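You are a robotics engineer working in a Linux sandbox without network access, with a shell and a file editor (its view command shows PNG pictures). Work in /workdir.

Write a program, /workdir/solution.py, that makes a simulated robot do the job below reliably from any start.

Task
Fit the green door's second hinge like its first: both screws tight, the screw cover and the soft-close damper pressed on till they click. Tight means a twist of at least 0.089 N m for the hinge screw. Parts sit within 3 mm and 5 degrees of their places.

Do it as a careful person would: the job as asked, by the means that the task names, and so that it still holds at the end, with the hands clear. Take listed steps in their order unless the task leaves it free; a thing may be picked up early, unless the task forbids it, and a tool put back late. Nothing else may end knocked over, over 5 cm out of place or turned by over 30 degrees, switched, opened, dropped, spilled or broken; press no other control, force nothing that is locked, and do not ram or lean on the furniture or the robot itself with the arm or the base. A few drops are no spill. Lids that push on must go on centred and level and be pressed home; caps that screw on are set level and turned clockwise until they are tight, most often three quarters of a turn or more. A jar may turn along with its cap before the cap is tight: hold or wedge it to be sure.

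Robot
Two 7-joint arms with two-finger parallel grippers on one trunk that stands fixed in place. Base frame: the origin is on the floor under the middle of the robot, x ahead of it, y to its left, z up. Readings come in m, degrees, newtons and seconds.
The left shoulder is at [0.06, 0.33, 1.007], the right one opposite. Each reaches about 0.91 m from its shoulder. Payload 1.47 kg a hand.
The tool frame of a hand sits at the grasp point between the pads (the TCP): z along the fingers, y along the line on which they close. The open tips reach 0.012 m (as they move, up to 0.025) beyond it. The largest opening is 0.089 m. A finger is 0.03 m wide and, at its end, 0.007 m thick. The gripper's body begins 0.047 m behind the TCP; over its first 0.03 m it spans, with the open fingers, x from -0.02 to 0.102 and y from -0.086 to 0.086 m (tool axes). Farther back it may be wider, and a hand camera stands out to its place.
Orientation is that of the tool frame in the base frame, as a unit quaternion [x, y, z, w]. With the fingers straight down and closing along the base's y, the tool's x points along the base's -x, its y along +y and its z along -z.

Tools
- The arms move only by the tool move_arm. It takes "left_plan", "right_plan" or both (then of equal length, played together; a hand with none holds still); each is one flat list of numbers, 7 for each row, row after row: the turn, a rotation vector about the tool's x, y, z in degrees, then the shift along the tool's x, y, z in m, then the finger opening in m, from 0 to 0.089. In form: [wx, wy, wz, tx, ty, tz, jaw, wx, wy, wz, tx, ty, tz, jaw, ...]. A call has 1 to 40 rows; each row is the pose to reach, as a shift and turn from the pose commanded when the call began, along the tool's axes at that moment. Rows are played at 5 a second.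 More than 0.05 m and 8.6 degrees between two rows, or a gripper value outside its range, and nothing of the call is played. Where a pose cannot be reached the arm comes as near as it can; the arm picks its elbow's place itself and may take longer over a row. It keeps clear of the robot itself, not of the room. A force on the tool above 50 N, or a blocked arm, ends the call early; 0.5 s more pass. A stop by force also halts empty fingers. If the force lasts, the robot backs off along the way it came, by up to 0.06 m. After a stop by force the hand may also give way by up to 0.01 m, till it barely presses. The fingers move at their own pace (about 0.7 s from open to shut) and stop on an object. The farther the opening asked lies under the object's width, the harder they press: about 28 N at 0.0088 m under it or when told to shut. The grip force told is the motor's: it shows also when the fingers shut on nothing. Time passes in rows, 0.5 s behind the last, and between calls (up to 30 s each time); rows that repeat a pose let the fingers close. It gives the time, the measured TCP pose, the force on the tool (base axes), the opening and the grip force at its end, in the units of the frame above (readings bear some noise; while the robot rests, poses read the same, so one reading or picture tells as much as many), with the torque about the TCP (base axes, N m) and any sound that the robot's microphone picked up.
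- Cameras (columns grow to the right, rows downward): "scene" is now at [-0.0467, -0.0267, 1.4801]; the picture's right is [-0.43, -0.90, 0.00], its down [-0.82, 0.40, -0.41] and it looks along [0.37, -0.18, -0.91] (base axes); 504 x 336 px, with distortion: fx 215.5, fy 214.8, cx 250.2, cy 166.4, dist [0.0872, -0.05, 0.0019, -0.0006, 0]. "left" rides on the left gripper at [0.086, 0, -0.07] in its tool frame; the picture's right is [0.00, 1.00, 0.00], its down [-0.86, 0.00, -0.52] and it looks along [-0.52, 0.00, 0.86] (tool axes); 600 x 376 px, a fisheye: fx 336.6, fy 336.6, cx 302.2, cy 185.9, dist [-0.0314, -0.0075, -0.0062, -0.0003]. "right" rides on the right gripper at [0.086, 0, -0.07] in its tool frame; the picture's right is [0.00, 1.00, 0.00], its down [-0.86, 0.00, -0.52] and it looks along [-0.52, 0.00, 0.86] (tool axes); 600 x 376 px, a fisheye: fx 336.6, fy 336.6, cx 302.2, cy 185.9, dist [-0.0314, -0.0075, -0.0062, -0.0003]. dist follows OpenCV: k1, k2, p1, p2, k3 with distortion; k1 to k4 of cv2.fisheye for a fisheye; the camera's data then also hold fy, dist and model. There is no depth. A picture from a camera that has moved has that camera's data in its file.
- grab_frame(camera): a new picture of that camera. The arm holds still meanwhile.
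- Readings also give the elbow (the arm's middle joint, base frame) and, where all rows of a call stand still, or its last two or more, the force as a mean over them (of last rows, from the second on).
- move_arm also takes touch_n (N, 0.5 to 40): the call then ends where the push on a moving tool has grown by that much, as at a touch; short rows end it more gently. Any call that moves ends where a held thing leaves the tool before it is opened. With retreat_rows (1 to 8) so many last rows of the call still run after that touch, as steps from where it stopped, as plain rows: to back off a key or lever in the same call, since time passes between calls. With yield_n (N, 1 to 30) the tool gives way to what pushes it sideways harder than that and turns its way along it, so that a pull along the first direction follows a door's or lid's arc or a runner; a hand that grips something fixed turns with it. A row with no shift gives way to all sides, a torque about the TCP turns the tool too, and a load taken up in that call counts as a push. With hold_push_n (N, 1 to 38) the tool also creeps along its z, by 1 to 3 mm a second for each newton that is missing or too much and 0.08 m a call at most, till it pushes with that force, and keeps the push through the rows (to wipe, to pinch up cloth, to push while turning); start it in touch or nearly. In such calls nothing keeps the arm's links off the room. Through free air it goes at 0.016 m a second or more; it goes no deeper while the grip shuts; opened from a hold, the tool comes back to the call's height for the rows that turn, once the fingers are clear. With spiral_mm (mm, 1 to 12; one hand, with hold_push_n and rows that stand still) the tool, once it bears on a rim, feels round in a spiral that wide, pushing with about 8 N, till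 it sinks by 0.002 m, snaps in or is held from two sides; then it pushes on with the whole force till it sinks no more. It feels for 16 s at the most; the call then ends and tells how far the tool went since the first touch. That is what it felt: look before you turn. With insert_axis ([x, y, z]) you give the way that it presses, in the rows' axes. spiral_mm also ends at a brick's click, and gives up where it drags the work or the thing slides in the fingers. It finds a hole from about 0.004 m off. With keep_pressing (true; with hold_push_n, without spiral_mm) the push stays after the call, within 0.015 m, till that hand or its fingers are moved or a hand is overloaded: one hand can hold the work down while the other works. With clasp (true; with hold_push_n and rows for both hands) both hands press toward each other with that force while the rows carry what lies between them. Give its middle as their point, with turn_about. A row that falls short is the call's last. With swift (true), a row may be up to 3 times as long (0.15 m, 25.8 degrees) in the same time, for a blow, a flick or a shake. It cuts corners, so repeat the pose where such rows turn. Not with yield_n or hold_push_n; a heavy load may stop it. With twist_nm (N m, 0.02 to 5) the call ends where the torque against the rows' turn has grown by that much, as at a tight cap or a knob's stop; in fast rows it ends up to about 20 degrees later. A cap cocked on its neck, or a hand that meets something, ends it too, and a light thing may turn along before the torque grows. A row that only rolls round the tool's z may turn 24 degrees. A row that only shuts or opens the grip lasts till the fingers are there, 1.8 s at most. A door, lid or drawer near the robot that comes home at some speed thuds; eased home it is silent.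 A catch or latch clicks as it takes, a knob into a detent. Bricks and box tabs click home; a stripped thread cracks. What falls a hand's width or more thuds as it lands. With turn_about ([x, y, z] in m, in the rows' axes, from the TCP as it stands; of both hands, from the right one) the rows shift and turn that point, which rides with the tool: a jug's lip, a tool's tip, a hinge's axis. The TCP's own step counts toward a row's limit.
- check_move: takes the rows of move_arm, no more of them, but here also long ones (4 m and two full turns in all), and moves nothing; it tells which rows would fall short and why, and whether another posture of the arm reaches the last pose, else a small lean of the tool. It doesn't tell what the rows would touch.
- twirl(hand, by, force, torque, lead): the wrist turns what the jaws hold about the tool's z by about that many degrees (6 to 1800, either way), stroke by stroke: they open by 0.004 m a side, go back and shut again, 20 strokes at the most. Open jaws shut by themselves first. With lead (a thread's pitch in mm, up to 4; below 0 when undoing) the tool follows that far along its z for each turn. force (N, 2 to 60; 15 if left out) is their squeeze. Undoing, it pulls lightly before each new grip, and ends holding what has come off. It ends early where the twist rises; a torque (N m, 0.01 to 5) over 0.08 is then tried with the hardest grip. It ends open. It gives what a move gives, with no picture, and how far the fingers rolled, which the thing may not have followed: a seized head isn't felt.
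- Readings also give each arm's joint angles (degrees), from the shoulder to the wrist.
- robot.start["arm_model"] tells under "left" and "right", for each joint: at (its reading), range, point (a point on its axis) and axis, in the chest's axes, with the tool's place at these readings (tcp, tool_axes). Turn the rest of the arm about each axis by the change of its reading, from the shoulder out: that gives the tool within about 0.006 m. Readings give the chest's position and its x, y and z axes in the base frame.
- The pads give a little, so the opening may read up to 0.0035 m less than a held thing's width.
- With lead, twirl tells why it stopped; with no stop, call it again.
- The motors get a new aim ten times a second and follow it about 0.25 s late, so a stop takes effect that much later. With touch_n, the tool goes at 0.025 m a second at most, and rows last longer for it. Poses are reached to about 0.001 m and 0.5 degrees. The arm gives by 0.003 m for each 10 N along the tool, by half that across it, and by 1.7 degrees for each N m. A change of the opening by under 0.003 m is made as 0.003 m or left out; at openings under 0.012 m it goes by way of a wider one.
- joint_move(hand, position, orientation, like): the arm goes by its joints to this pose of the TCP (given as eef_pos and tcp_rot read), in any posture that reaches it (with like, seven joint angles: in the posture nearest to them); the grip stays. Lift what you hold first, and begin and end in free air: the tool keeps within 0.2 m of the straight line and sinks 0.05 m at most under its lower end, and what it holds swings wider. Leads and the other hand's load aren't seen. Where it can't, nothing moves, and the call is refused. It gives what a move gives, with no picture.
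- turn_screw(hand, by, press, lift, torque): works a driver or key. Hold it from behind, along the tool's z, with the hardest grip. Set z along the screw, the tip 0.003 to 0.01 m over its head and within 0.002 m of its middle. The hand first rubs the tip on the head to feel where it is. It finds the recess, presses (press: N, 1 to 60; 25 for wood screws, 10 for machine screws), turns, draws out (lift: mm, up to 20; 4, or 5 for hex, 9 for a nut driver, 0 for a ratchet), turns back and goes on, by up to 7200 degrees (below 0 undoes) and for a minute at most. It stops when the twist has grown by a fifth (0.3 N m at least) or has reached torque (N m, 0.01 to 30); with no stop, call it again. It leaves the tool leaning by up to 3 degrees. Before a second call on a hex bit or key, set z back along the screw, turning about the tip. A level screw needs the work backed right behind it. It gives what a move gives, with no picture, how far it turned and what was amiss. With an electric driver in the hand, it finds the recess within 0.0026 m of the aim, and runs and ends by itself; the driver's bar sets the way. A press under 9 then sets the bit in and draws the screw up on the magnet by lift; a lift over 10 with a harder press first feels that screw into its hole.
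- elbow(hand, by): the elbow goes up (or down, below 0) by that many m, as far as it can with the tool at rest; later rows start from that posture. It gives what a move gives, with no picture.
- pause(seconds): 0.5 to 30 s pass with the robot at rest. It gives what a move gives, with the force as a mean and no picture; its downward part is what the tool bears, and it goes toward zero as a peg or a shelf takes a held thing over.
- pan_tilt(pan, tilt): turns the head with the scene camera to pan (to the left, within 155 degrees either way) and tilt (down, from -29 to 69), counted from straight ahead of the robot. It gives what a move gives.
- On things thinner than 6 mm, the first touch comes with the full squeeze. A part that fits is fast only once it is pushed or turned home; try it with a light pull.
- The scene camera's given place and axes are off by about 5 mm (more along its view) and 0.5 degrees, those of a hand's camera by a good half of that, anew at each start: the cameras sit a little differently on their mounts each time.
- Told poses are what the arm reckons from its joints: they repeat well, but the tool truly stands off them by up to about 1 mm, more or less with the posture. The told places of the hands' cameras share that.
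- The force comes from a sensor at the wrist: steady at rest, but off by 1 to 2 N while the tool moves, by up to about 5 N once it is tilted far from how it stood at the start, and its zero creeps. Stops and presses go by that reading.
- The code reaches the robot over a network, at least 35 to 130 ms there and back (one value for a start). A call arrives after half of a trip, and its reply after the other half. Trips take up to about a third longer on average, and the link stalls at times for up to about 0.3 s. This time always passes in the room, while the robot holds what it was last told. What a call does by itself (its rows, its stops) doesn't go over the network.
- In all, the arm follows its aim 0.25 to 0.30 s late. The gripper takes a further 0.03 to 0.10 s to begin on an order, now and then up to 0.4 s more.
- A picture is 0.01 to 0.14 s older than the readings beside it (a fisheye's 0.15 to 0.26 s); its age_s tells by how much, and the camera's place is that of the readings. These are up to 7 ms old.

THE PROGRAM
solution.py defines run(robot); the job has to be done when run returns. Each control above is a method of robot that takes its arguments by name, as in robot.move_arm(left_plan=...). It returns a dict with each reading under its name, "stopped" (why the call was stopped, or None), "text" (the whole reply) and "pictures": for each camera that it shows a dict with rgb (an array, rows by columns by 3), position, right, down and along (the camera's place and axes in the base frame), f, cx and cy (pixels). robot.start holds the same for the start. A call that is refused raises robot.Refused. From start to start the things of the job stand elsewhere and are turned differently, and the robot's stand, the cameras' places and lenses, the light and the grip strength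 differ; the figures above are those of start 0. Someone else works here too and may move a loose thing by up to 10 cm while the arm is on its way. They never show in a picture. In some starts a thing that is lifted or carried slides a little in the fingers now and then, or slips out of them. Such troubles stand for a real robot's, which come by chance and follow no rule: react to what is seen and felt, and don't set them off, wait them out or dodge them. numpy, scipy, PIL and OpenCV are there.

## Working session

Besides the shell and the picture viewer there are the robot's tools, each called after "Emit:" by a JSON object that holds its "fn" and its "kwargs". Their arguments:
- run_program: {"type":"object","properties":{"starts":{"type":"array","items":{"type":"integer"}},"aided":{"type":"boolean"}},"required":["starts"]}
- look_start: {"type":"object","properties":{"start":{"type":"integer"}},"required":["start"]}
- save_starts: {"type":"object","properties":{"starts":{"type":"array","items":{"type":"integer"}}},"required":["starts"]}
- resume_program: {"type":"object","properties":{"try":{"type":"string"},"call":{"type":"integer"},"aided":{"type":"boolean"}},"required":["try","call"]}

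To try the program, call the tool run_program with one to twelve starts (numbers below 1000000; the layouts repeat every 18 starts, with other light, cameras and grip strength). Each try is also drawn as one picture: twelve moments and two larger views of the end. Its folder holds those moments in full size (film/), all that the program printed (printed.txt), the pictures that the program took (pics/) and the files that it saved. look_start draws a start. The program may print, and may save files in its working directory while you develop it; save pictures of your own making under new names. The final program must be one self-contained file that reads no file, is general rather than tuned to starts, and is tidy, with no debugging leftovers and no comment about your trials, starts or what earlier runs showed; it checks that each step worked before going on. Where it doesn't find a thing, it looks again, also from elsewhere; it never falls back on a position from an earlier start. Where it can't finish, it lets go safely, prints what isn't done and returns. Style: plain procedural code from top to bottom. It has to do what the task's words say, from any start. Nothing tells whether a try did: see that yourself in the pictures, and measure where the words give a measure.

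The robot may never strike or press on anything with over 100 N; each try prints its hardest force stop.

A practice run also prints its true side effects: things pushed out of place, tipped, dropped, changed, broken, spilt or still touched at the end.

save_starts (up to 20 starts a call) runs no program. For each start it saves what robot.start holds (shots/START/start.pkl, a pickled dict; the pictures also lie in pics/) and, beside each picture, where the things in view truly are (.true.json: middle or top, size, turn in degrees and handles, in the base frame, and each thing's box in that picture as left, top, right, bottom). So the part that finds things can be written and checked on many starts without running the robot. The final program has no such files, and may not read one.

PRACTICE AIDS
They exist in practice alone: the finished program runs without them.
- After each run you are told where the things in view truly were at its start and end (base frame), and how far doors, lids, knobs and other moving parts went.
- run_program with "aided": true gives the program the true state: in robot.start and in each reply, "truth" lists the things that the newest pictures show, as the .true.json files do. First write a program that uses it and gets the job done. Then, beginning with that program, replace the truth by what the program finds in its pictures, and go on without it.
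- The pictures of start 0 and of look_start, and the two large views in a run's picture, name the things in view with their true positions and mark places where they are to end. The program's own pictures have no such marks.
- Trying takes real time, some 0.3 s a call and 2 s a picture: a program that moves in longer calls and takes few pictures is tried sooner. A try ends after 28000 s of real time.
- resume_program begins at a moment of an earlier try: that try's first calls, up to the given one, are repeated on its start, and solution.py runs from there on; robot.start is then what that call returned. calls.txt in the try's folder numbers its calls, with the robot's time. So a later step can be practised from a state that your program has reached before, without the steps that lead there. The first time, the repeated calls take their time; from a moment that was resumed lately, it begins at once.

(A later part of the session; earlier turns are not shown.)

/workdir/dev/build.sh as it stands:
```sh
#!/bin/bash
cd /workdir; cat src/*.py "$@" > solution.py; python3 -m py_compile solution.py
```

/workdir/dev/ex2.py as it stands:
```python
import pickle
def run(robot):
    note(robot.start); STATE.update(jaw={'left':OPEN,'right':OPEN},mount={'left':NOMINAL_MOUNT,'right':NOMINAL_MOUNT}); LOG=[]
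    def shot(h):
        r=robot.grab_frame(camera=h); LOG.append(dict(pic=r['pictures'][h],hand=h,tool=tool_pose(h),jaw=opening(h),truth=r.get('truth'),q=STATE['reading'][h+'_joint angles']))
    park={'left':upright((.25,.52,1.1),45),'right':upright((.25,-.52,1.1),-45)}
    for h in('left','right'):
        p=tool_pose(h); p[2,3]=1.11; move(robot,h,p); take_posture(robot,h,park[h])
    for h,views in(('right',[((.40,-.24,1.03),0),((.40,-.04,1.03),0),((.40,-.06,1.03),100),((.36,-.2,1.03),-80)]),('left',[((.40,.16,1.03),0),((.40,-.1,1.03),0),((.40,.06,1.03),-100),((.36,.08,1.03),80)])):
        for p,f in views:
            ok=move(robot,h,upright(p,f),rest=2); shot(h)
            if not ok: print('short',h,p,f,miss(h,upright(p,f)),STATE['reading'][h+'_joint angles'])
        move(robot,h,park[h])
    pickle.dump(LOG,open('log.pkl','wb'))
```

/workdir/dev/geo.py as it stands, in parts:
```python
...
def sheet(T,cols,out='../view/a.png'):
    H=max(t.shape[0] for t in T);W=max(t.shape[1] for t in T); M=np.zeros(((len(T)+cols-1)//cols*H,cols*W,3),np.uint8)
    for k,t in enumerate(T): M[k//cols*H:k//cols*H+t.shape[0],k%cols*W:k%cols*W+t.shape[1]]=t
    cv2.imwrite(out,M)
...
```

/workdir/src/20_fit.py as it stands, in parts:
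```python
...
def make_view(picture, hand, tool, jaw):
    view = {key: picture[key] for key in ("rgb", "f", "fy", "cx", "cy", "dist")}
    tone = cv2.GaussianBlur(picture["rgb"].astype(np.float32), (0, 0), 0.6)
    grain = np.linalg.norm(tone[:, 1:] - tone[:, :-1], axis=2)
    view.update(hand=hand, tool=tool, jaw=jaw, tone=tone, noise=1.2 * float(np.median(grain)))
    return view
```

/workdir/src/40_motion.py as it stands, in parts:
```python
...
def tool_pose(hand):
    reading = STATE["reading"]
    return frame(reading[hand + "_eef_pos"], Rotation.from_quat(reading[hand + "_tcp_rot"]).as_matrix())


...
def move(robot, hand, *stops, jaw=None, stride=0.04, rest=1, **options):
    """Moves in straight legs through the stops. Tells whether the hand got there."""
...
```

Emit:
{"fn": "run_program", "kwargs": {"starts": [1], "aided": true}}

```text
start 1: the program ran to its end; ended at 45 s after 22 calls; force stops 0; side effects: none; picture: runs/005_start1/film.png
truly, at the start (base frame, m): loose cup hinge middle [0.447, -0.25, 0.761], turned 17.0 degrees; hinge screw middle [0.306, -0.186, 0.743], turned -160.0 degrees; hinge screw middle [0.363, -0.047, 0.743], turned 157.0 degrees; hinge screw cover middle [0.326, 0.012, 0.745], turned -110.0 degrees; soft-close damper middle [0.38, -0.102, 0.751], turned 79.0 degrees; electric cross screwdriver middle [0.545, -0.268, 0.899], turned -100.0 degrees; handover label middle [0.483, 0.285, 0.8], turned -90.0 degrees; way bar (green end pushed in: it drives in; red: o middle [0.54, -0.268, 0.848], slid to 0.005 (shut -0.005, open 0.005); label feeder middle [0.523, 0.285, 0.77], turned -90.0 degrees; electric cross screwdriver shaft middle [0.545, -0.269, 0.795], turned to 0.0 degrees (shut 0.0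, open 360.0); tool block middle [0.546, -0.269, 0.775], turned -100.0 degrees; hinge leaflet middle [0.759, -0.065, 0.873], turned -90.0 degrees; handover box right inner wall middle [0.407, 0.382, 0.741], turned to -0.0 degrees (shut 90.0, open 0.0); handover box right wall top middle [0.407, 0.414, 0.741], turned to -0.0 degrees (shut 90.0, open 0.0); handover box right outer wall middle [0.407, 0.447, 0.741], turned to -0.0 degrees (shut 90.0, open 0.0)
truly, at the end (base frame, m): loose cup hinge middle [0.447, -0.25, 0.761], turned 17.0 degrees; hinge screw cover middle [0.326, 0.012, 0.745], turned -110.0 degrees; soft-close damper middle [0.38, -0.102, 0.751], turned 79.0 degrees; handover box front wall middle [0.326, 0.56, 0.741], turned to 0.0 degrees (shut 90.0, open 0.0); handover box right front ear middle [0.327, 0.458, 0.741], turned to -0.0 degrees (shut 90.0, open 0.0); handover box middle [0.407, 0.56, 0.741], turned -90.0 degrees; handover box left front ear middle [0.327, 0.662, 0.741], turned to -0.0 degrees (shut 90.0, open 0.0); handover box right outer wall middle [0.407, 0.447, 0.741], turned to -0.0 degrees (shut 90.0, open 0.0); handover box right wall top middle [0.407, 0.414, 0.741], turned to -0.0 degrees (shut 90.0, open 0.0); handover box right inner wall middle [0.407, 0.382, 0.741], turned to -0.0 degrees (shut 90.0, open 0.0); handover box left outer wall middle [0.407, 0.673, 0.741], turned to -0.0 degrees (shut 90.0, open 0.0); handover box back wall middle [0.488, 0.56, 0.741], turned to -0.0 degrees (shut 90.0, open 0.0); handover box left wall top middle [0.407, 0.706, 0.741], turned to -0.0 degrees (shut 90.0, open 0.0); handover box right back ear middle [0.487, 0.458, 0.741], turned to 0.0 degrees (shut 90.0, open 0.0); electric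 cross screwdriver middle [0.545, -0.268, 0.899], turned -100.0 degrees; handover label middle [0.483, 0.285, 0.8], turned -90.0 degrees
truly, parts that move: way bar (green end pushed in: it drives in; red: o slides from -5 (shut) to 5 (open) mm: 5 at the start, 5 to 5 on the way, 5 at the end; electric cross screwdriver shaft turns from 0 (shut) to 360 (open) degrees: 0 at the start, 0 to 0 on the way, 0 at the end; handover box right inner wall turns from 90 (shut) to 0 (open) degrees: -0 at the start, -0 to -0 on the way, -0 at the end; handover box right wall top turns from 90 (shut) to 0 (open) degrees: -0 at the start, -0 to -0 on the way, -0 at the end; handover box right outer wall turns from 90 (shut) to 0 (open) degrees: -0 at the start, -0 to -0 on the way, -0 at the end; handover box front wall turns from 90 (shut) to 0 (open) degrees: 0 at the start, 0 to 0 on the way, 0 at the end; handover box right front ear turns from 90 (shut) to 0 (open) degrees: -0 at the start, -0 to -0 on the way, -0 at the end; handover box left front ear turns from 90 (shut) to 0 (open) degrees: -0 at the start, -0 to -0 on the way, -0 at the end
```

```bash
cd /workdir/dev; cat ../runs/005_start1/printed.txt; cat >> lib.py <<'E'
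def load(run):
    f=glob.glob(f'/workdir/runs/{int(run):03d}_*/log.pkl')[0]
    L=pickle.load(open(f,'rb')); V=[]
    for l in L:
        v=make_view(l['pic'],l['hand'],l['tool'],l['jaw']); v.update({k:l[k] for k in l if k not in('pic',)}); V.append(v)
    return V
def thumb(v,sc=.6,title=''):
    t=cv2.resize(v['rgb'][:,:,::-1],None,fx=sc,fy=sc,interpolation=cv2.INTER_AREA if sc<1 else cv2.INTER_CUBIC); cv2.putText(t,title,(2,12),0,.42,(0,255,255),1); return t
E
python3 -c "
from lib import *
V=load(5); sheet([thumb(v,.66,str(i)) for i,v in enumerate(V)],4)
for v in V: print(v['q'])"
```

```text
[-22.8, -29.4, 30.5, 129.9, 14.8, 76.6, 0.8]
[-24.5, -13.2, 59.0, 113.1, 12.1, 74.0, 30.6]
[-7.8, -12.0, 42.3, 115.8, 8.4, 73.3, -68.5]
[-42.6, -49.6, 46.0, 131.8, 33.2, 87.8, 69.7]
[-25.0, -27.8, 42.5, 125.3, 18.6, 76.2, 9.7]
[0.1, 26.1, 65.7, 88.4, -23.8, 81.0, 67.6]
[-51.5, 41.6, 112.0, 113.4, -38.0, 85.9, -30.2]
[-92.0, 23.4, 139.4, 123.4, -15.8, 75.3, 134.0]
```

View /workdir/view/a.png

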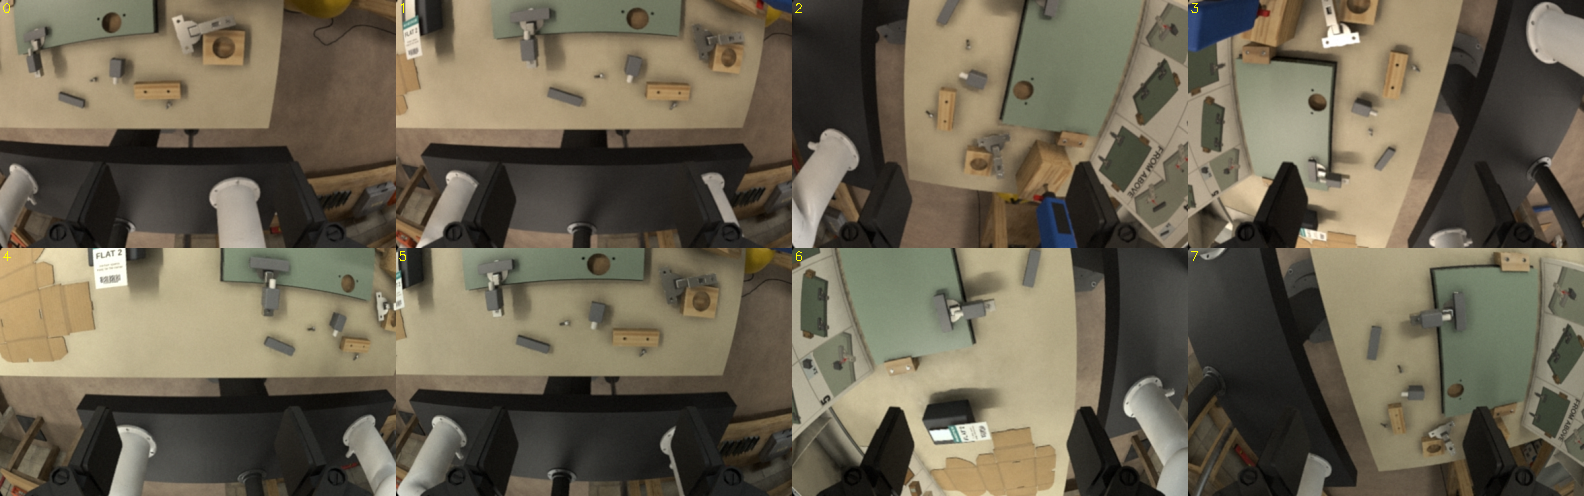

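```bash
cd /workdir; python3 - <<'E'
s=open('dev/ex2.py').read()
a=s.index("    for h,views in"); b=s.index("        for p,f in views")
s=s[:a]+"    for h,views in(('right',[((.40,-.26,1.04),0),((.40,-.06,1.04),90),((.34,-.18,1.04),155),((.30,-.18,.92),155),((.30,.04,.92),180)]),('left',[((.40,.16,1.04),0),((.40,.0,1.04),-90),((.30,-.12,.92),180),((.30,.14,.92),-165)])):\n"+s[b:]
s=s.replace("        move(robot,h,park[h])\n","        p=tool_pose(h); p[2,3]=1.05; move(robot,h,p,park[h])\n")
open('dev/ex2.py','w').write(s)
E
dev/build.sh dev/ex2.py
```

```text
(no output)
```

Emit:
{"fn": "run_program", "kwargs": {"starts": [0,1,2,3,4,5,6,7,8], "aided": true}}

```text
start 0: the program ran to its end; ended at 51 s after 24 calls; force stops 0; side effects: none; picture: runs/006_start0/film.png
truly, at the start (base frame, m): loose cup hinge middle [0.297, -0.238, 0.752], turned -15.0 degrees; hinge screw middle [0.351, -0.068, 0.743], turned -113.0 degrees; hinge screw middle [0.357, -0.134, 0.743], turned -34.0 degrees; hinge screw cover middle [0.274, -0.059, 0.745], turned 12.0 degrees; soft-close damper middle [0.282, 0.062, 0.751], turned 137.0 degrees; electric cross screwdriver middle [0.469, -0.235, 0.899], turned -91.0 degrees; way bar (green end pushed in: it drives in; red: o middle [0.464, -0.235, 0.848], slid to 0.005 (shut -0.005, open 0.005); electric cross screwdriver shaft middle [0.47, -0.235, 0.795], turned to 0.0 degrees (shut 0.0, open 360.0); tool block middle [0.47, -0.235, 0.775], turned -91.0 degrees; hinge leaflet middle [0.709, -0.015, 0.873], turned -90.0 degrees; handover label middle [0.433, 0.335, 0.8], turned -90.0 degrees; label feeder middle [0.473, 0.335, 0.77], turned -90.0 degrees
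truly, at the end (base frame, m): loose cup hinge middle [0.297, -0.238, 0.752], turned -15.0 degrees; hinge screw middle [0.351, -0.068, 0.743], turned -113.0 degrees; hinge screw middle [0.357, -0.134, 0.743], turned -34.0 degrees; hinge screw cover middle [0.274, -0.059, 0.745], turned 12.0 degrees; soft-close damper middle [0.282, 0.062, 0.751], turned 137.0 degrees; handover box right front ear middle [0.277, 0.508, 0.741], turned to -0.0 degrees (shut 90.0, open 0.0); handover box front wall middle [0.276, 0.61, 0.741], turned to 0.0 degrees (shut 90.0, open 0.0); handover box right outer wall middle [0.357, 0.497, 0.741], turned to -0.0 degrees (shut 90.0, open 0.0); handover box right wall top middle [0.357, 0.464, 0.741], turned to -0.0 degrees (shut 90.0, open 0.0); handover box right inner wall middle [0.357, 0.432, 0.741], turned to -0.0 degrees (shut 90.0, open 0.0); handover box middle [0.357, 0.61, 0.741], turned -90.0 degrees; handover label middle [0.433, 0.335, 0.8], turned -90.0 degrees; handover box right back ear middle [0.437, 0.508, 0.741], turned to 0.0 degrees (shut 90.0, open 0.0); handover box left front ear middle [0.277, 0.712, 0.741], turned to -0.0 degrees (shut 90.0, open 0.0); electric cross screwdriver middle [0.469, -0.235, 0.899], turned -91.0 degrees; handover box back wall middle [0.438, 0.61, 0.741], turned to -0.0 degrees (shut 90.0, open 0.0)
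truly, parts that move: way bar (green end pushed in: it drives in; red: o slides from -5 (shut) to 5 (open) mm: 5 at the start, 5 to 5 on the way, 5 at the end; electric cross screwdriver shaft turns from 0 (shut) to 360 (open) degrees: 0 at the start, 0 to 0 on the way, 0 at the end; handover box right front ear turns from 90 (shut) to 0 (open) degrees: -0 at the start, -0 to -0 on the way, -0 at the end; handover box front wall turns from 90 (shut) to 0 (open) degrees: 0 at the start, 0 to 0 on the way, 0 at the end; handover box right outer wall turns from 90 (shut) to 0 (open) degrees: -0 at the start, -0 to -0 on the way, -0 at the end; handover box right wall top turns from 90 (shut) to 0 (open) degrees: -0 at the start, -0 to -0 on the way, -0 at the end; handover box right inner wall turns from 90 (shut) to 0 (open) degrees: -0 at the start, -0 to -0 on the way, -0 at the end; handover box right back ear turns from 90 (shut) to 0 (open) degrees: 0 at the start, 0 to 0 on the way, 0 at the end

start 1: the program ran to its end; ended at 49 s after 24 calls; force stops 0; side effects: none; picture: runs/006_start1/film.png
truly, at the start (base frame, m): loose cup hinge middle [0.447, -0.25, 0.761], turned 17.0 degrees; hinge screw middle [0.306, -0.186, 0.743], turned -160.0 degrees; hinge screw middle [0.363, -0.047, 0.743], turned 157.0 degrees; hinge screw cover middle [0.326, 0.012, 0.745], turned -110.0 degrees; soft-close damper middle [0.38, -0.102, 0.751], turned 79.0 degrees; electric cross screwdriver middle [0.545, -0.268, 0.899], turned -100.0 degrees; handover label middle [0.483, 0.285, 0.8], turned -90.0 degrees; way bar (green end pushed in: it drives in; red: o middle [0.54, -0.268, 0.848], slid to 0.005 (shut -0.005, open 0.005); label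 feeder middle [0.523, 0.285, 0.77], turned -90.0 degrees; electric cross screwdriver shaft middle [0.545, -0.269, 0.795], turned to 0.0 degrees (shut 0.0, open 360.0); tool block middle [0.546, -0.269, 0.775], turned -100.0 degrees; hinge leaflet middle [0.759, -0.065, 0.873], turned -90.0 degrees; handover box right inner wall middle [0.407, 0.382, 0.741], turned to -0.0 degrees (shut 90.0, open 0.0); handover box right wall top middle [0.407, 0.414, 0.741], turned to -0.0 degrees (shut 90.0, open 0.0); handover box right outer wall middle [0.407, 0.447, 0.741], turned to -0.0 degrees (shut 90.0, open 0.0)
truly, at the end (base frame, m): loose cup hinge middle [0.447, -0.25, 0.761], turned 17.0 degrees; hinge screw middle [0.306, -0.186, 0.743], turned -160.0 degrees; hinge screw middle [0.363, -0.047, 0.743], turned 157.0 degrees; hinge screw cover middle [0.326, 0.012, 0.745], turned -110.0 degrees; soft-close damper middle [0.38, -0.102, 0.751], turned 79.0 degrees; electric cross screwdriver middle [0.545, -0.268, 0.899], turned -100.0 degrees; way bar (green end pushed in: it drives in; red: o middle [0.54, -0.268, 0.848], slid to 0.005 (shut -0.005, open 0.005); handover box front wall middle [0.326, 0.56, 0.741], turned to 0.0 degrees (shut 90.0, open 0.0); handover box right front ear middle [0.327, 0.458, 0.741], turned to -0.0 degrees (shut 90.0, open 0.0); handover box middle [0.407, 0.56, 0.741], turned -90.0 degrees; handover box left front ear middle [0.327, 0.662, 0.741], turned to -0.0 degrees (shut 90.0, open 0.0); handover box right outer wall middle [0.407, 0.447, 0.741], turned to -0.0 degrees (shut 90.0, open 0.0); electric cross screwdriver shaft middle [0.545, -0.269, 0.795], turned to 0.0 degrees (shut 0.0, open 360.0); handover box right wall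 top middle [0.407, 0.414, 0.741], turned to -0.0 degrees (shut 90.0, open 0.0); tool block middle [0.546, -0.269, 0.775], turned -100.0 degrees; handover box right inner wall middle [0.407, 0.382, 0.741], turned to -0.0 degrees (shut 90.0, open 0.0)
truly, parts that move: way bar (green end pushed in: it drives in; red: o slides from -5 (shut) to 5 (open) mm: 5 at the start, 5 to 5 on the way, 5 at the end; electric cross screwdriver shaft turns from 0 (shut) to 360 (open) degrees: 0 at the start, 0 to 0 on the way, 0 at the end; handover box right inner wall turns from 90 (shut) to 0 (open) degrees: -0 at the start, -0 to -0 on the way, -0 at the end; handover box right wall top turns from 90 (shut) to 0 (open) degrees: -0 at the start, -0 to -0 on the way, -0 at the end; handover box right outer wall turns from 90 (shut) to 0 (open) degrees: -0 at the start, -0 to -0 on the way, -0 at the end; handover box front wall turns from 90 (shut) to 0 (open) degrees: 0 at the start, 0 to 0 on the way, 0 at the end; handover box right front ear turns from 90 (shut) to 0 (open) degrees: -0 at the start, -0 to -0 on the way, -0 at the end; handover box left front ear turns from 90 (shut) to 0 (open) degrees: -0 at the start, -0 to -0 on the way, -0 at the end

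start 2: the program ran to its end; ended at 51 s after 24 calls; force stops 0; side effects: none; picture: runs/006_start2/film.png
truly, at the start (base frame, m): loose cup hinge middle [0.263, -0.186, 0.752], turned -2.0 degrees; hinge screw middle [0.334, 0.18, 0.744], turned 178.0 degrees; hinge screw middle [0.347, -0.109, 0.743], turned -160.0 degrees; hinge screw cover middle [0.349, -0.03, 0.745], turned 92.0 degrees; soft-close damper middle [0.27, 0.022, 0.751], turned -144.0 degrees; electric cross screwdriver middle [0.552, -0.181, 0.899], turned -91.0 degrees; way bar (green end pushed in: it drives in; red: o middle [0.547, -0.181, 0.848], slid to 0.005 (shut -0.005, open 0.005); electric cross screwdriver shaft middle [0.552, -0.181, 0.795], turned to 0.0 degrees (shut 0.0, open 360.0); tool block middle [0.553, -0.181, 0.775], turned -91.0 degrees; handover label middle [0.433, 0.385, 0.8], turned -90.0 degrees; label feeder middle [0.474, 0.385, 0.77], turned -90.0 degrees; hinge leaflet middle [0.709, 0.035, 0.873], turned -90.0 degrees
truly, at the end (base frame, m): loose cup hinge middle [0.263, -0.186, 0.752], turned -2.0 degrees; hinge screw middle [0.334, 0.18, 0.744], turned 178.0 degrees; hinge screw middle [0.347, -0.109, 0.743], turned -160.0 degrees; hinge screw cover middle [0.349, -0.03, 0.745], turned 92.0 degrees; soft-close damper middle [0.27, 0.022, 0.751], turned -144.0 degrees; handover box right front ear middle [0.278, 0.558, 0.741], turned to -0.0 degrees (shut 90.0, open 0.0); handover box right wall top middle [0.357, 0.514, 0.741], turned to -0.0 degrees (shut 90.0, open 0.0); handover box right outer wall middle [0.357, 0.547, 0.741], turned to -0.0 degrees (shut 90.0, open 0.0); handover box right inner wall middle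 [0.357, 0.482, 0.741], turned to -0.0 degrees (shut 90.0, open 0.0); handover label middle [0.433, 0.385, 0.8], turned -90.0 degrees; handover box front wall middle [0.276, 0.66, 0.741], turned to 0.0 degrees (shut 90.0, open 0.0); handover box middle [0.357, 0.66, 0.741], turned -90.0 degrees; handover box right back ear middle [0.437, 0.557, 0.741], turned to 0.0 degrees (shut 90.0, open 0.0); label feeder middle [0.474, 0.385, 0.77], turned -90.0 degrees; handover box back wall middle [0.438, 0.66, 0.741], turned to -0.0 degrees (shut 90.0, open 0.0); handover box left front ear middle [0.278, 0.762, 0.741], turned to -0.0 degrees (shut 90.0, open 0.0)
truly, parts that move: way bar (green end pushed in: it drives in; red: o slides from -5 (shut) to 5 (open) mm: 5 at the start, 5 to 5 on the way, 5 at the end; electric cross screwdriver shaft turns from 0 (shut) to 360 (open) degrees: 0 at the start, 0 to 0 on the way, 0 at the end; handover box right front ear turns from 90 (shut) to 0 (open) degrees: -0 at the start, -0 to -0 on the way, -0 at the end; handover box right wall top turns from 90 (shut) to 0 (open) degrees: -0 at the start, -0 to -0 on the way, -0 at the end; handover box right outer wall turns from 90 (shut) to 0 (open) degrees: -0 at the start, -0 to -0 on the way, -0 at the end; handover box right inner wall turns from 90 (shut) to 0 (open) degrees: -0 at the start, -0 to -0 on the way, -0 at the end; handover box front wall turns from 90 (shut) to 0 (open) degrees: 0 at the start, 0 to 0 on the way, 0 at the end; handover box right back ear turns from 90 (shut) to 0 (open) degrees: 0 at the start, 0 to 0 on the way, 0 at the end

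start 3: the program ran to its end; ended at 50 s after 24 calls; force stops 0; side effects: none; picture: runs/006_start3/film.png
truly, at the start (base frame, m): loose cup hinge middle [0.366, -0.144, 0.752], turned 63.0 degrees; hinge screw middle [0.336, 0.002, 0.743], turned -111.0 degrees; hinge screw middle [0.273, -0.189, 0.743], turned -140.0 degrees; hinge screw cover middle [0.437, -0.282, 0.745], turned 85.0 degrees; soft-close damper middle [0.309, 0.193, 0.751], turned -53.0 degrees; electric cross screwdriver middle [0.512, -0.252, 0.899], turned -95.0 degrees; way bar (green end pushed in: it drives in; red: o middle [0.507, -0.252, 0.848], slid to 0.005 (shut -0.005, open 0.005); electric cross screwdriver shaft middle [0.513, -0.252, 0.795], turned to 0.0 degrees (shut 0.0, open 360.0); tool block middle [0.513, -0.253, 0.775], turned -95.0 degrees; handover label middle [0.433, 0.335, 0.8], turned -90.0 degrees; hinge leaflet middle [0.707, -0.018, 0.873], turned -91.0 degrees; label feeder middle [0.474, 0.335, 0.77], turned -90.0 degrees; handover box right inner wall middle [0.357, 0.432, 0.741], turned to -0.0 degrees (shut 90.0, open 0.0)
truly, at the end (base frame, m): loose cup hinge middle [0.366, -0.144, 0.752], turned 63.0 degrees; hinge screw middle [0.336, 0.002, 0.743], turned -111.0 degrees; hinge screw middle [0.273, -0.189, 0.743], turned -140.0 degrees; hinge screw cover middle [0.437, -0.282, 0.745], turned 85.0 degrees; soft-close damper middle [0.309, 0.193, 0.751], turned -53.0 degrees; handover box right front ear middle [0.278, 0.508, 0.741], turned to -0.0 degrees (shut 90.0, open 0.0); handover box front wall middle [0.276, 0.61, 0.741], turned to 0.0 degrees (shut 90.0, open 0.0); handover box right outer wall middle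 [0.357, 0.497, 0.741], turned to -0.0 degrees (shut 90.0, open 0.0); handover box right wall top middle [0.357, 0.464, 0.741], turned to -0.0 degrees (shut 90.0, open 0.0); handover box right inner wall middle [0.357, 0.432, 0.741], turned to -0.0 degrees (shut 90.0, open 0.0); handover box middle [0.357, 0.61, 0.741], turned -90.0 degrees; handover label middle [0.433, 0.335, 0.8], turned -90.0 degrees; handover box right back ear middle [0.437, 0.507, 0.741], turned to 0.0 degrees (shut 90.0, open 0.0); handover box left front ear middle [0.278, 0.712, 0.741], turned to -0.0 degrees (shut 90.0, open 0.0); handover box back wall middle [0.438, 0.61, 0.741], turned to -0.0 degrees (shut 90.0, open 0.0); electric cross screwdriver middle [0.512, -0.252, 0.899], turned -95.0 degrees
truly, parts that move: way bar (green end pushed in: it drives in; red: o slides from -5 (shut) to 5 (open) mm: 5 at the start, 5 to 5 on the way, 5 at the end; electric cross screwdriver shaft turns from 0 (shut) to 360 (open) degrees: 0 at the start, 0 to 0 on the way, 0 at the end; handover box right inner wall turns from 90 (shut) to 0 (open) degrees: -0 at the start, -0 to -0 on the way, -0 at the end; handover box right front ear turns from 90 (shut) to 0 (open) degrees: -0 at the start, -0 to -0 on the way, -0 at the end; handover box front wall turns from 90 (shut) to 0 (open) degrees: 0 at the start, 0 to 0 on the way, 0 at the end; handover box right outer wall turns from 90 (shut) to 0 (open) degrees: -0 at the start, -0 to -0 on the way, -0 at the end; handover box right wall top turns from 90 (shut) to 0 (open) degrees: -0 at the start, -0 to -0 on the way, -0 at the end; handover box right back ear turns from 90 (shut) to 0 (open) degrees: 0 at the start, 0 to 0 on the way, 0 at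 the end

start 4: the program ran to its end; ended at 50 s after 24 calls; force stops 0; side effects: none; picture: runs/006_start4/film.png
truly, at the start (base frame, m): loose cup hinge middle [0.289, -0.24, 0.752], turned 145.0 degrees; hinge screw middle [0.358, -0.037, 0.743], turned 112.0 degrees; hinge screw middle [0.319, -0.027, 0.744], turned -3.0 degrees; hinge screw cover middle [0.231, -0.118, 0.745], turned 104.0 degrees; soft-close damper middle [0.32, 0.157, 0.751], turned 51.0 degrees; electric cross screwdriver middle [0.485, -0.224, 0.899], turned -103.0 degrees; way bar (green end pushed in: it drives in; red: o middle [0.48, -0.223, 0.848], slid to 0.005 (shut -0.005, open 0.005); electric cross screwdriver shaft middle [0.486, -0.224, 0.795], turned to 0.0 degrees (shut 0.0, open 360.0); tool block middle [0.486, -0.224, 0.775], turned -103.0 degrees; handover label middle [0.433, 0.335, 0.8], turned -90.0 degrees; label feeder middle [0.474, 0.335, 0.77], turned -90.0 degrees; hinge leaflet middle [0.709, -0.015, 0.873], turned -90.0 degrees
truly, at the end (base frame, m): loose cup hinge middle [0.289, -0.24, 0.752], turned 145.0 degrees; hinge screw middle [0.358, -0.037, 0.743], turned 112.0 degrees; hinge screw middle [0.319, -0.027, 0.744], turned -3.0 degrees; hinge screw cover middle [0.231, -0.118, 0.745], turned 104.0 degrees; soft-close damper middle [0.32, 0.157, 0.751], turned 51.0 degrees; handover box right front ear middle [0.278, 0.508, 0.741], turned to -0.0 degrees (shut 90.0, open 0.0); handover box front wall middle [0.276, 0.61, 0.741], turned to 0.0 degrees (shut 90.0, open 0.0); handover box right outer wall middle [0.357, 0.497, 0.741], turned to -0.0 degrees (shut 90.0, open 0.0); handover box right wall top middle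 [0.357, 0.464, 0.741], turned to -0.0 degrees (shut 90.0, open 0.0); handover box right inner wall middle [0.357, 0.432, 0.741], turned to -0.0 degrees (shut 90.0, open 0.0); handover box middle [0.357, 0.61, 0.741], turned -90.0 degrees; handover label middle [0.433, 0.335, 0.8], turned -90.0 degrees; handover box right back ear middle [0.437, 0.507, 0.741], turned to 0.0 degrees (shut 90.0, open 0.0); handover box left front ear middle [0.278, 0.712, 0.741], turned to -0.0 degrees (shut 90.0, open 0.0); handover box back wall middle [0.438, 0.61, 0.741], turned to -0.0 degrees (shut 90.0, open 0.0); electric cross screwdriver middle [0.485, -0.224, 0.899], turned -103.0 degrees
truly, parts that move: way bar (green end pushed in: it drives in; red: o slides from -5 (shut) to 5 (open) mm: 5 at the start, 5 to 5 on the way, 5 at the end; electric cross screwdriver shaft turns from 0 (shut) to 360 (open) degrees: 0 at the start, 0 to 0 on the way, 0 at the end; handover box right front ear turns from 90 (shut) to 0 (open) degrees: -0 at the start, -0 to -0 on the way, -0 at the end; handover box front wall turns from 90 (shut) to 0 (open) degrees: 0 at the start, 0 to 0 on the way, 0 at the end; handover box right outer wall turns from 90 (shut) to 0 (open) degrees: -0 at the start, -0 to -0 on the way, -0 at the end; handover box right wall top turns from 90 (shut) to 0 (open) degrees: -0 at the start, -0 to -0 on the way, -0 at the end; handover box right inner wall turns from 90 (shut) to 0 (open) degrees: -0 at the start, -0 to -0 on the way, -0 at the end; handover box right back ear turns from 90 (shut) to 0 (open) degrees: 0 at the start, 0 to 0 on the way, 0 at the end

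start 5: the program ran to its end; ended at 49 s after 24 calls; force stops 0; side effects: none; picture: runs/006_start5/film.png
truly, at the start (base frame, m): loose cup hinge middle [0.303, -0.267, 0.752], turned 162.0 degrees; hinge screw middle [0.239, 0.169, 0.743], turned 148.0 degrees; hinge screw middle [0.319, -0.014, 0.743], turned -162.0 degrees; hinge screw cover middle [0.272, 0.161, 0.745], turned -168.0 degrees; soft-close damper middle [0.263, -0.032, 0.751], turned 106.0 degrees; electric cross screwdriver middle [0.501, -0.256, 0.899], turned -91.0 degrees; way bar (green end pushed in: it drives in; red: o middle [0.496, -0.256, 0.848], slid to 0.005 (shut -0.005, open 0.005); electric cross screwdriver shaft middle [0.502, -0.256, 0.795], turned to 0.0 degrees (shut 0.0, open 360.0); tool block middle [0.502, -0.256, 0.775], turned -91.0 degrees; handover label middle [0.433, 0.335, 0.8], turned -90.0 degrees; hinge leaflet middle [0.707, -0.02, 0.873], turned -90.0 degrees; label feeder middle [0.474, 0.335, 0.77], turned -90.0 degrees; handover box right inner wall middle [0.357, 0.432, 0.741], turned to -0.0 degrees (shut 90.0, open 0.0)
truly, at the end (base frame, m): loose cup hinge middle [0.303, -0.267, 0.752], turned 162.0 degrees; hinge screw middle [0.239, 0.169, 0.743], turned 148.0 degrees; hinge screw middle [0.319, -0.014, 0.743], turned -162.0 degrees; hinge screw cover middle [0.272, 0.161, 0.745], turned -168.0 degrees; soft-close damper middle [0.263, -0.032, 0.751], turned 106.0 degrees; handover box right front ear middle [0.278, 0.508, 0.741], turned to -0.0 degrees (shut 90.0, open 0.0); handover box front wall middle [0.276, 0.61, 0.741], turned to 0.0 degrees (shut 90.0, open 0.0); handover box right outer wall middle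 [0.357, 0.497, 0.741], turned to -0.0 degrees (shut 90.0, open 0.0); handover box right wall top middle [0.357, 0.464, 0.741], turned to -0.0 degrees (shut 90.0, open 0.0); handover box right inner wall middle [0.357, 0.432, 0.741], turned to -0.0 degrees (shut 90.0, open 0.0); handover box middle [0.357, 0.61, 0.741], turned -90.0 degrees; handover label middle [0.433, 0.335, 0.8], turned -90.0 degrees; handover box right back ear middle [0.437, 0.507, 0.741], turned to 0.0 degrees (shut 90.0, open 0.0); handover box left front ear middle [0.278, 0.712, 0.741], turned to -0.0 degrees (shut 90.0, open 0.0); electric cross screwdriver middle [0.501, -0.256, 0.899], turned -91.0 degrees; handover box back wall middle [0.438, 0.61, 0.741], turned to -0.0 degrees (shut 90.0, open 0.0)
truly, parts that move: way bar (green end pushed in: it drives in; red: o slides from -5 (shut) to 5 (open) mm: 5 at the start, 5 to 5 on the way, 5 at the end; electric cross screwdriver shaft turns from 0 (shut) to 360 (open) degrees: 0 at the start, 0 to 0 on the way, 0 at the end; handover box right inner wall turns from 90 (shut) to 0 (open) degrees: -0 at the start, -0 to -0 on the way, -0 at the end; handover box right front ear turns from 90 (shut) to 0 (open) degrees: -0 at the start, -0 to -0 on the way, -0 at the end; handover box front wall turns from 90 (shut) to 0 (open) degrees: 0 at the start, 0 to 0 on the way, 0 at the end; handover box right outer wall turns from 90 (shut) to 0 (open) degrees: -0 at the start, -0 to -0 on the way, -0 at the end; handover box right wall top turns from 90 (shut) to 0 (open) degrees: -0 at the start, -0 to -0 on the way, -0 at the end; handover box right back ear turns from 90 (shut) to 0 (open) degrees: 0 at the start, 0 to 0 on the way, 0 at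 the end

start 6: the program ran to its end; ended at 51 s after 24 calls; force stops 0; side effects: none; picture: runs/006_start6/film.png
truly, at the start (base frame, m): loose cup hinge middle [0.298, 0.009, 0.752], turned 114.0 degrees; hinge screw middle [0.247, -0.176, 0.743], turned 164.0 degrees; hinge screw middle [0.373, -0.15, 0.743], turned 120.0 degrees; hinge screw cover middle [0.331, -0.138, 0.745], turned -79.0 degrees; soft-close damper middle [0.299, 0.165, 0.751], turned 159.0 degrees; electric cross screwdriver middle [0.544, -0.22, 0.899], turned -81.0 degrees; way bar (green end pushed in: it drives in; red: o middle [0.539, -0.221, 0.848], slid to 0.005 (shut -0.005, open 0.005); electric cross screwdriver shaft middle [0.545, -0.22, 0.795], turned to 0.0 degrees (shut 0.0, open 360.0); tool block middle [0.545, -0.22, 0.775], turned -81.0 degrees; handover label middle [0.433, 0.335, 0.8], turned -90.0 degrees; label feeder middle [0.474, 0.335, 0.77], turned -90.0 degrees; hinge leaflet middle [0.705, 0.034, 0.873], turned -91.0 degrees
truly, at the end (base frame, m): loose cup hinge middle [0.298, 0.009, 0.752], turned 114.0 degrees; hinge screw middle [0.247, -0.176, 0.743], turned 164.0 degrees; hinge screw middle [0.373, -0.15, 0.743], turned 120.0 degrees; hinge screw cover middle [0.331, -0.138, 0.745], turned -79.0 degrees; soft-close damper middle [0.299, 0.165, 0.751], turned 159.0 degrees; handover box right front ear middle [0.278, 0.508, 0.741], turned to -0.0 degrees (shut 90.0, open 0.0); handover box front wall middle [0.276, 0.61, 0.741], turned to 0.0 degrees (shut 90.0, open 0.0); handover box right outer wall middle [0.357, 0.497, 0.741], turned to -0.0 degrees (shut 90.0, open 0.0); handover box right wall top middle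 [0.357, 0.464, 0.741], turned to -0.0 degrees (shut 90.0, open 0.0); handover box right inner wall middle [0.357, 0.432, 0.741], turned to -0.0 degrees (shut 90.0, open 0.0); handover box middle [0.357, 0.61, 0.741], turned -90.0 degrees; handover label middle [0.433, 0.335, 0.8], turned -90.0 degrees; handover box right back ear middle [0.437, 0.507, 0.741], turned to 0.0 degrees (shut 90.0, open 0.0); handover box left front ear middle [0.278, 0.712, 0.741], turned to -0.0 degrees (shut 90.0, open 0.0); handover box back wall middle [0.438, 0.61, 0.741], turned to -0.0 degrees (shut 90.0, open 0.0); handover box left outer wall middle [0.357, 0.723, 0.741], turned to -0.0 degrees (shut 90.0, open 0.0)
truly, parts that move: way bar (green end pushed in: it drives in; red: o slides from -5 (shut) to 5 (open) mm: 5 at the start, 5 to 5 on the way, 5 at the end; electric cross screwdriver shaft turns from 0 (shut) to 360 (open) degrees: 0 at the start, 0 to 0 on the way, 0 at the end; handover box right front ear turns from 90 (shut) to 0 (open) degrees: -0 at the start, -0 to -0 on the way, -0 at the end; handover box front wall turns from 90 (shut) to 0 (open) degrees: 0 at the start, 0 to 0 on the way, 0 at the end; handover box right outer wall turns from 90 (shut) to 0 (open) degrees: -0 at the start, -0 to -0 on the way, -0 at the end; handover box right wall top turns from 90 (shut) to 0 (open) degrees: -0 at the start, -0 to -0 on the way, -0 at the end; handover box right inner wall turns from 90 (shut) to 0 (open) degrees: -0 at the start, -0 to -0 on the way, -0 at the end; handover box right back ear turns from 90 (shut) to 0 (open) degrees: 0 at the start, 0 to 0 on the way, 0 at the end

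start 7: the program ran to its end; ended at 49 s after 24 calls; force stops 0; side effects: none; picture: runs/006_start7/film.png
truly, at the start (base frame, m): loose cup hinge middle [0.347, -0.121, 0.752], turned 171.0 degrees; hinge screw middle [0.293, -0.227, 0.743], turned -138.0 degrees; hinge screw middle [0.235, -0.194, 0.743], turned 170.0 degrees; hinge screw cover middle [0.312, -0.026, 0.745], turned 7.0 degrees; soft-close damper middle [0.306, 0.21, 0.751], turned -168.0 degrees; electric cross screwdriver middle [0.536, -0.245, 0.899], turned -100.0 degrees; way bar (green end pushed in: it drives in; red: o middle [0.531, -0.244, 0.848], slid to 0.005 (shut -0.005, open 0.005); electric cross screwdriver shaft middle [0.537, -0.245, 0.795], turned to 0.0 degrees (shut 0.0, open 360.0); handover label middle [0.433, 0.335, 0.8], turned -90.0 degrees; tool block middle [0.537, -0.245, 0.775], turned -100.0 degrees; label feeder middle [0.474, 0.335, 0.77], turned -90.0 degrees; hinge leaflet middle [0.71, -0.012, 0.873], turned -89.0 degrees; handover box right inner wall middle [0.357, 0.432, 0.741], turned to -0.0 degrees (shut 90.0, open 0.0)
truly, at the end (base frame, m): loose cup hinge middle [0.347, -0.121, 0.752], turned 171.0 degrees; hinge screw middle [0.293, -0.227, 0.743], turned -138.0 degrees; hinge screw middle [0.235, -0.194, 0.743], turned 170.0 degrees; hinge screw cover middle [0.312, -0.026, 0.745], turned 7.0 degrees; soft-close damper middle [0.306, 0.21, 0.751], turned -168.0 degrees; handover box right front ear middle [0.278, 0.508, 0.741], turned to -0.0 degrees (shut 90.0, open 0.0); handover box front wall middle [0.276, 0.61, 0.741], turned to 0.0 degrees (shut 90.0, open 0.0); handover box right outer wall middle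 [0.357, 0.497, 0.741], turned to -0.0 degrees (shut 90.0, open 0.0); handover box right wall top middle [0.357, 0.464, 0.741], turned to -0.0 degrees (shut 90.0, open 0.0); handover box right inner wall middle [0.357, 0.432, 0.741], turned to -0.0 degrees (shut 90.0, open 0.0); handover box middle [0.357, 0.61, 0.741], turned -90.0 degrees; handover label middle [0.433, 0.335, 0.8], turned -90.0 degrees; handover box right back ear middle [0.437, 0.507, 0.741], turned to 0.0 degrees (shut 90.0, open 0.0); handover box left front ear middle [0.278, 0.712, 0.741], turned to -0.0 degrees (shut 90.0, open 0.0); handover box back wall middle [0.438, 0.61, 0.741], turned to -0.0 degrees (shut 90.0, open 0.0); handover box left outer wall middle [0.357, 0.723, 0.741], turned to -0.0 degrees (shut 90.0, open 0.0)
truly, parts that move: way bar (green end pushed in: it drives in; red: o slides from -5 (shut) to 5 (open) mm: 5 at the start, 5 to 5 on the way, 5 at the end; electric cross screwdriver shaft turns from 0 (shut) to 360 (open) degrees: 0 at the start, 0 to 0 on the way, 0 at the end; handover box right inner wall turns from 90 (shut) to 0 (open) degrees: -0 at the start, -0 to -0 on the way, -0 at the end; handover box right front ear turns from 90 (shut) to 0 (open) degrees: -0 at the start, -0 to -0 on the way, -0 at the end; handover box front wall turns from 90 (shut) to 0 (open) degrees: 0 at the start, 0 to 0 on the way, 0 at the end; handover box right outer wall turns from 90 (shut) to 0 (open) degrees: -0 at the start, -0 to -0 on the way, -0 at the end; handover box right wall top turns from 90 (shut) to 0 (open) degrees: -0 at the start, -0 to -0 on the way, -0 at the end; handover box right back ear turns from 90 (shut) to 0 (open) degrees: 0 at the start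, 0 to 0 on the way, 0 at the end

start 8: the program ran to its end; ended at 46 s after 24 calls; force stops 0; side effects: none; picture: runs/006_start8/film.png
truly, at the start (base frame, m): loose cup hinge middle [0.314, -0.354, 0.752], turned 172.0 degrees; hinge screw middle [0.33, -0.124, 0.743], turned 151.0 degrees; hinge screw middle [0.355, -0.052, 0.743], turned -152.0 degrees; hinge screw cover middle [0.392, -0.206, 0.745], turned -37.0 degrees; soft-close damper middle [0.361, 0.066, 0.751], turned -172.0 degrees; electric cross screwdriver middle [0.495, -0.331, 0.899], turned -113.0 degrees; way bar (green end pushed in: it drives in; red: o middle [0.49, -0.33, 0.848], slid to 0.005 (shut -0.005, open 0.005); electric cross screwdriver shaft middle [0.495, -0.332, 0.795], turned to 0.0 degrees (shut 0.0, open 360.0); tool block middle [0.496, -0.332, 0.775], turned -113.0 degrees; handover label middle [0.483, 0.235, 0.8], turned -90.0 degrees; label feeder middle [0.524, 0.235, 0.77], turned -90.0 degrees; handover box right inner wall middle [0.407, 0.332, 0.741], turned to -0.0 degrees (shut 90.0, open 0.0)
truly, at the end (base frame, m): loose cup hinge middle [0.314, -0.354, 0.752], turned 172.0 degrees; hinge screw middle [0.33, -0.124, 0.743], turned 151.0 degrees; hinge screw middle [0.355, -0.052, 0.743], turned -152.0 degrees; hinge screw cover middle [0.392, -0.206, 0.745], turned -37.0 degrees; soft-close damper middle [0.361, 0.066, 0.751], turned -172.0 degrees; electric cross screwdriver middle [0.495, -0.331, 0.899], turned -113.0 degrees; way bar (green end pushed in: it drives in; red: o middle [0.49, -0.33, 0.848], slid to 0.005 (shut -0.005, open 0.005); handover box front wall middle [0.326, 0.51, 0.741], turned to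 0.0 degrees (shut 90.0, open 0.0); electric cross screwdriver shaft middle [0.495, -0.332, 0.795], turned to 0.0 degrees (shut 0.0, open 360.0); handover box left front ear middle [0.328, 0.612, 0.741], turned to -0.0 degrees (shut 90.0, open 0.0); handover box right front ear middle [0.328, 0.408, 0.741], turned to -0.0 degrees (shut 90.0, open 0.0); tool block middle [0.496, -0.332, 0.775], turned -113.0 degrees; handover box middle [0.407, 0.51, 0.741], turned -90.0 degrees; handover box left outer wall middle [0.407, 0.623, 0.741], turned to -0.0 degrees (shut 90.0, open 0.0); handover box right outer wall middle [0.407, 0.397, 0.741], turned to -0.0 degrees (shut 90.0, open 0.0); handover box left wall top middle [0.407, 0.656, 0.741], turned to -0.0 degrees (shut 90.0, open 0.0)
truly, parts that move: way bar (green end pushed in: it drives in; red: o slides from -5 (shut) to 5 (open) mm: 5 at the start, 5 to 5 on the way, 5 at the end; electric cross screwdriver shaft turns from 0 (shut) to 360 (open) degrees: 0 at the start, 0 to 0 on the way, 0 at the end; handover box right inner wall turns from 90 (shut) to 0 (open) degrees: -0 at the start, -0 to -0 on the way, -0 at the end; handover box front wall turns from 90 (shut) to 0 (open) degrees: 0 at the start, 0 to 0 on the way, 0 at the end; handover box left front ear turns from 90 (shut) to 0 (open) degrees: -0 at the start, -0 to -0 on the way, -0 at the end; handover box right front ear turns from 90 (shut) to 0 (open) degrees: -0 at the start, -0 to -0 on the way, -0 at the end; handover box left outer wall turns from 90 (shut) to 0 (open) degrees: -0 at the start, -0 to -0 on the way, -0 at the end; handover box right outer wall turns from 90 (shut) to 0 (open) degrees: -0 at the start, -0 to -0 on the way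, -0 at the end
short left (0.3, -0.12, 0.92) 180 (np.float64(0.07250944766028769), 33.3563088486631) [0.7, 8.1, 57.6, 112.0, -7.7, 64.1, -85.3]
```

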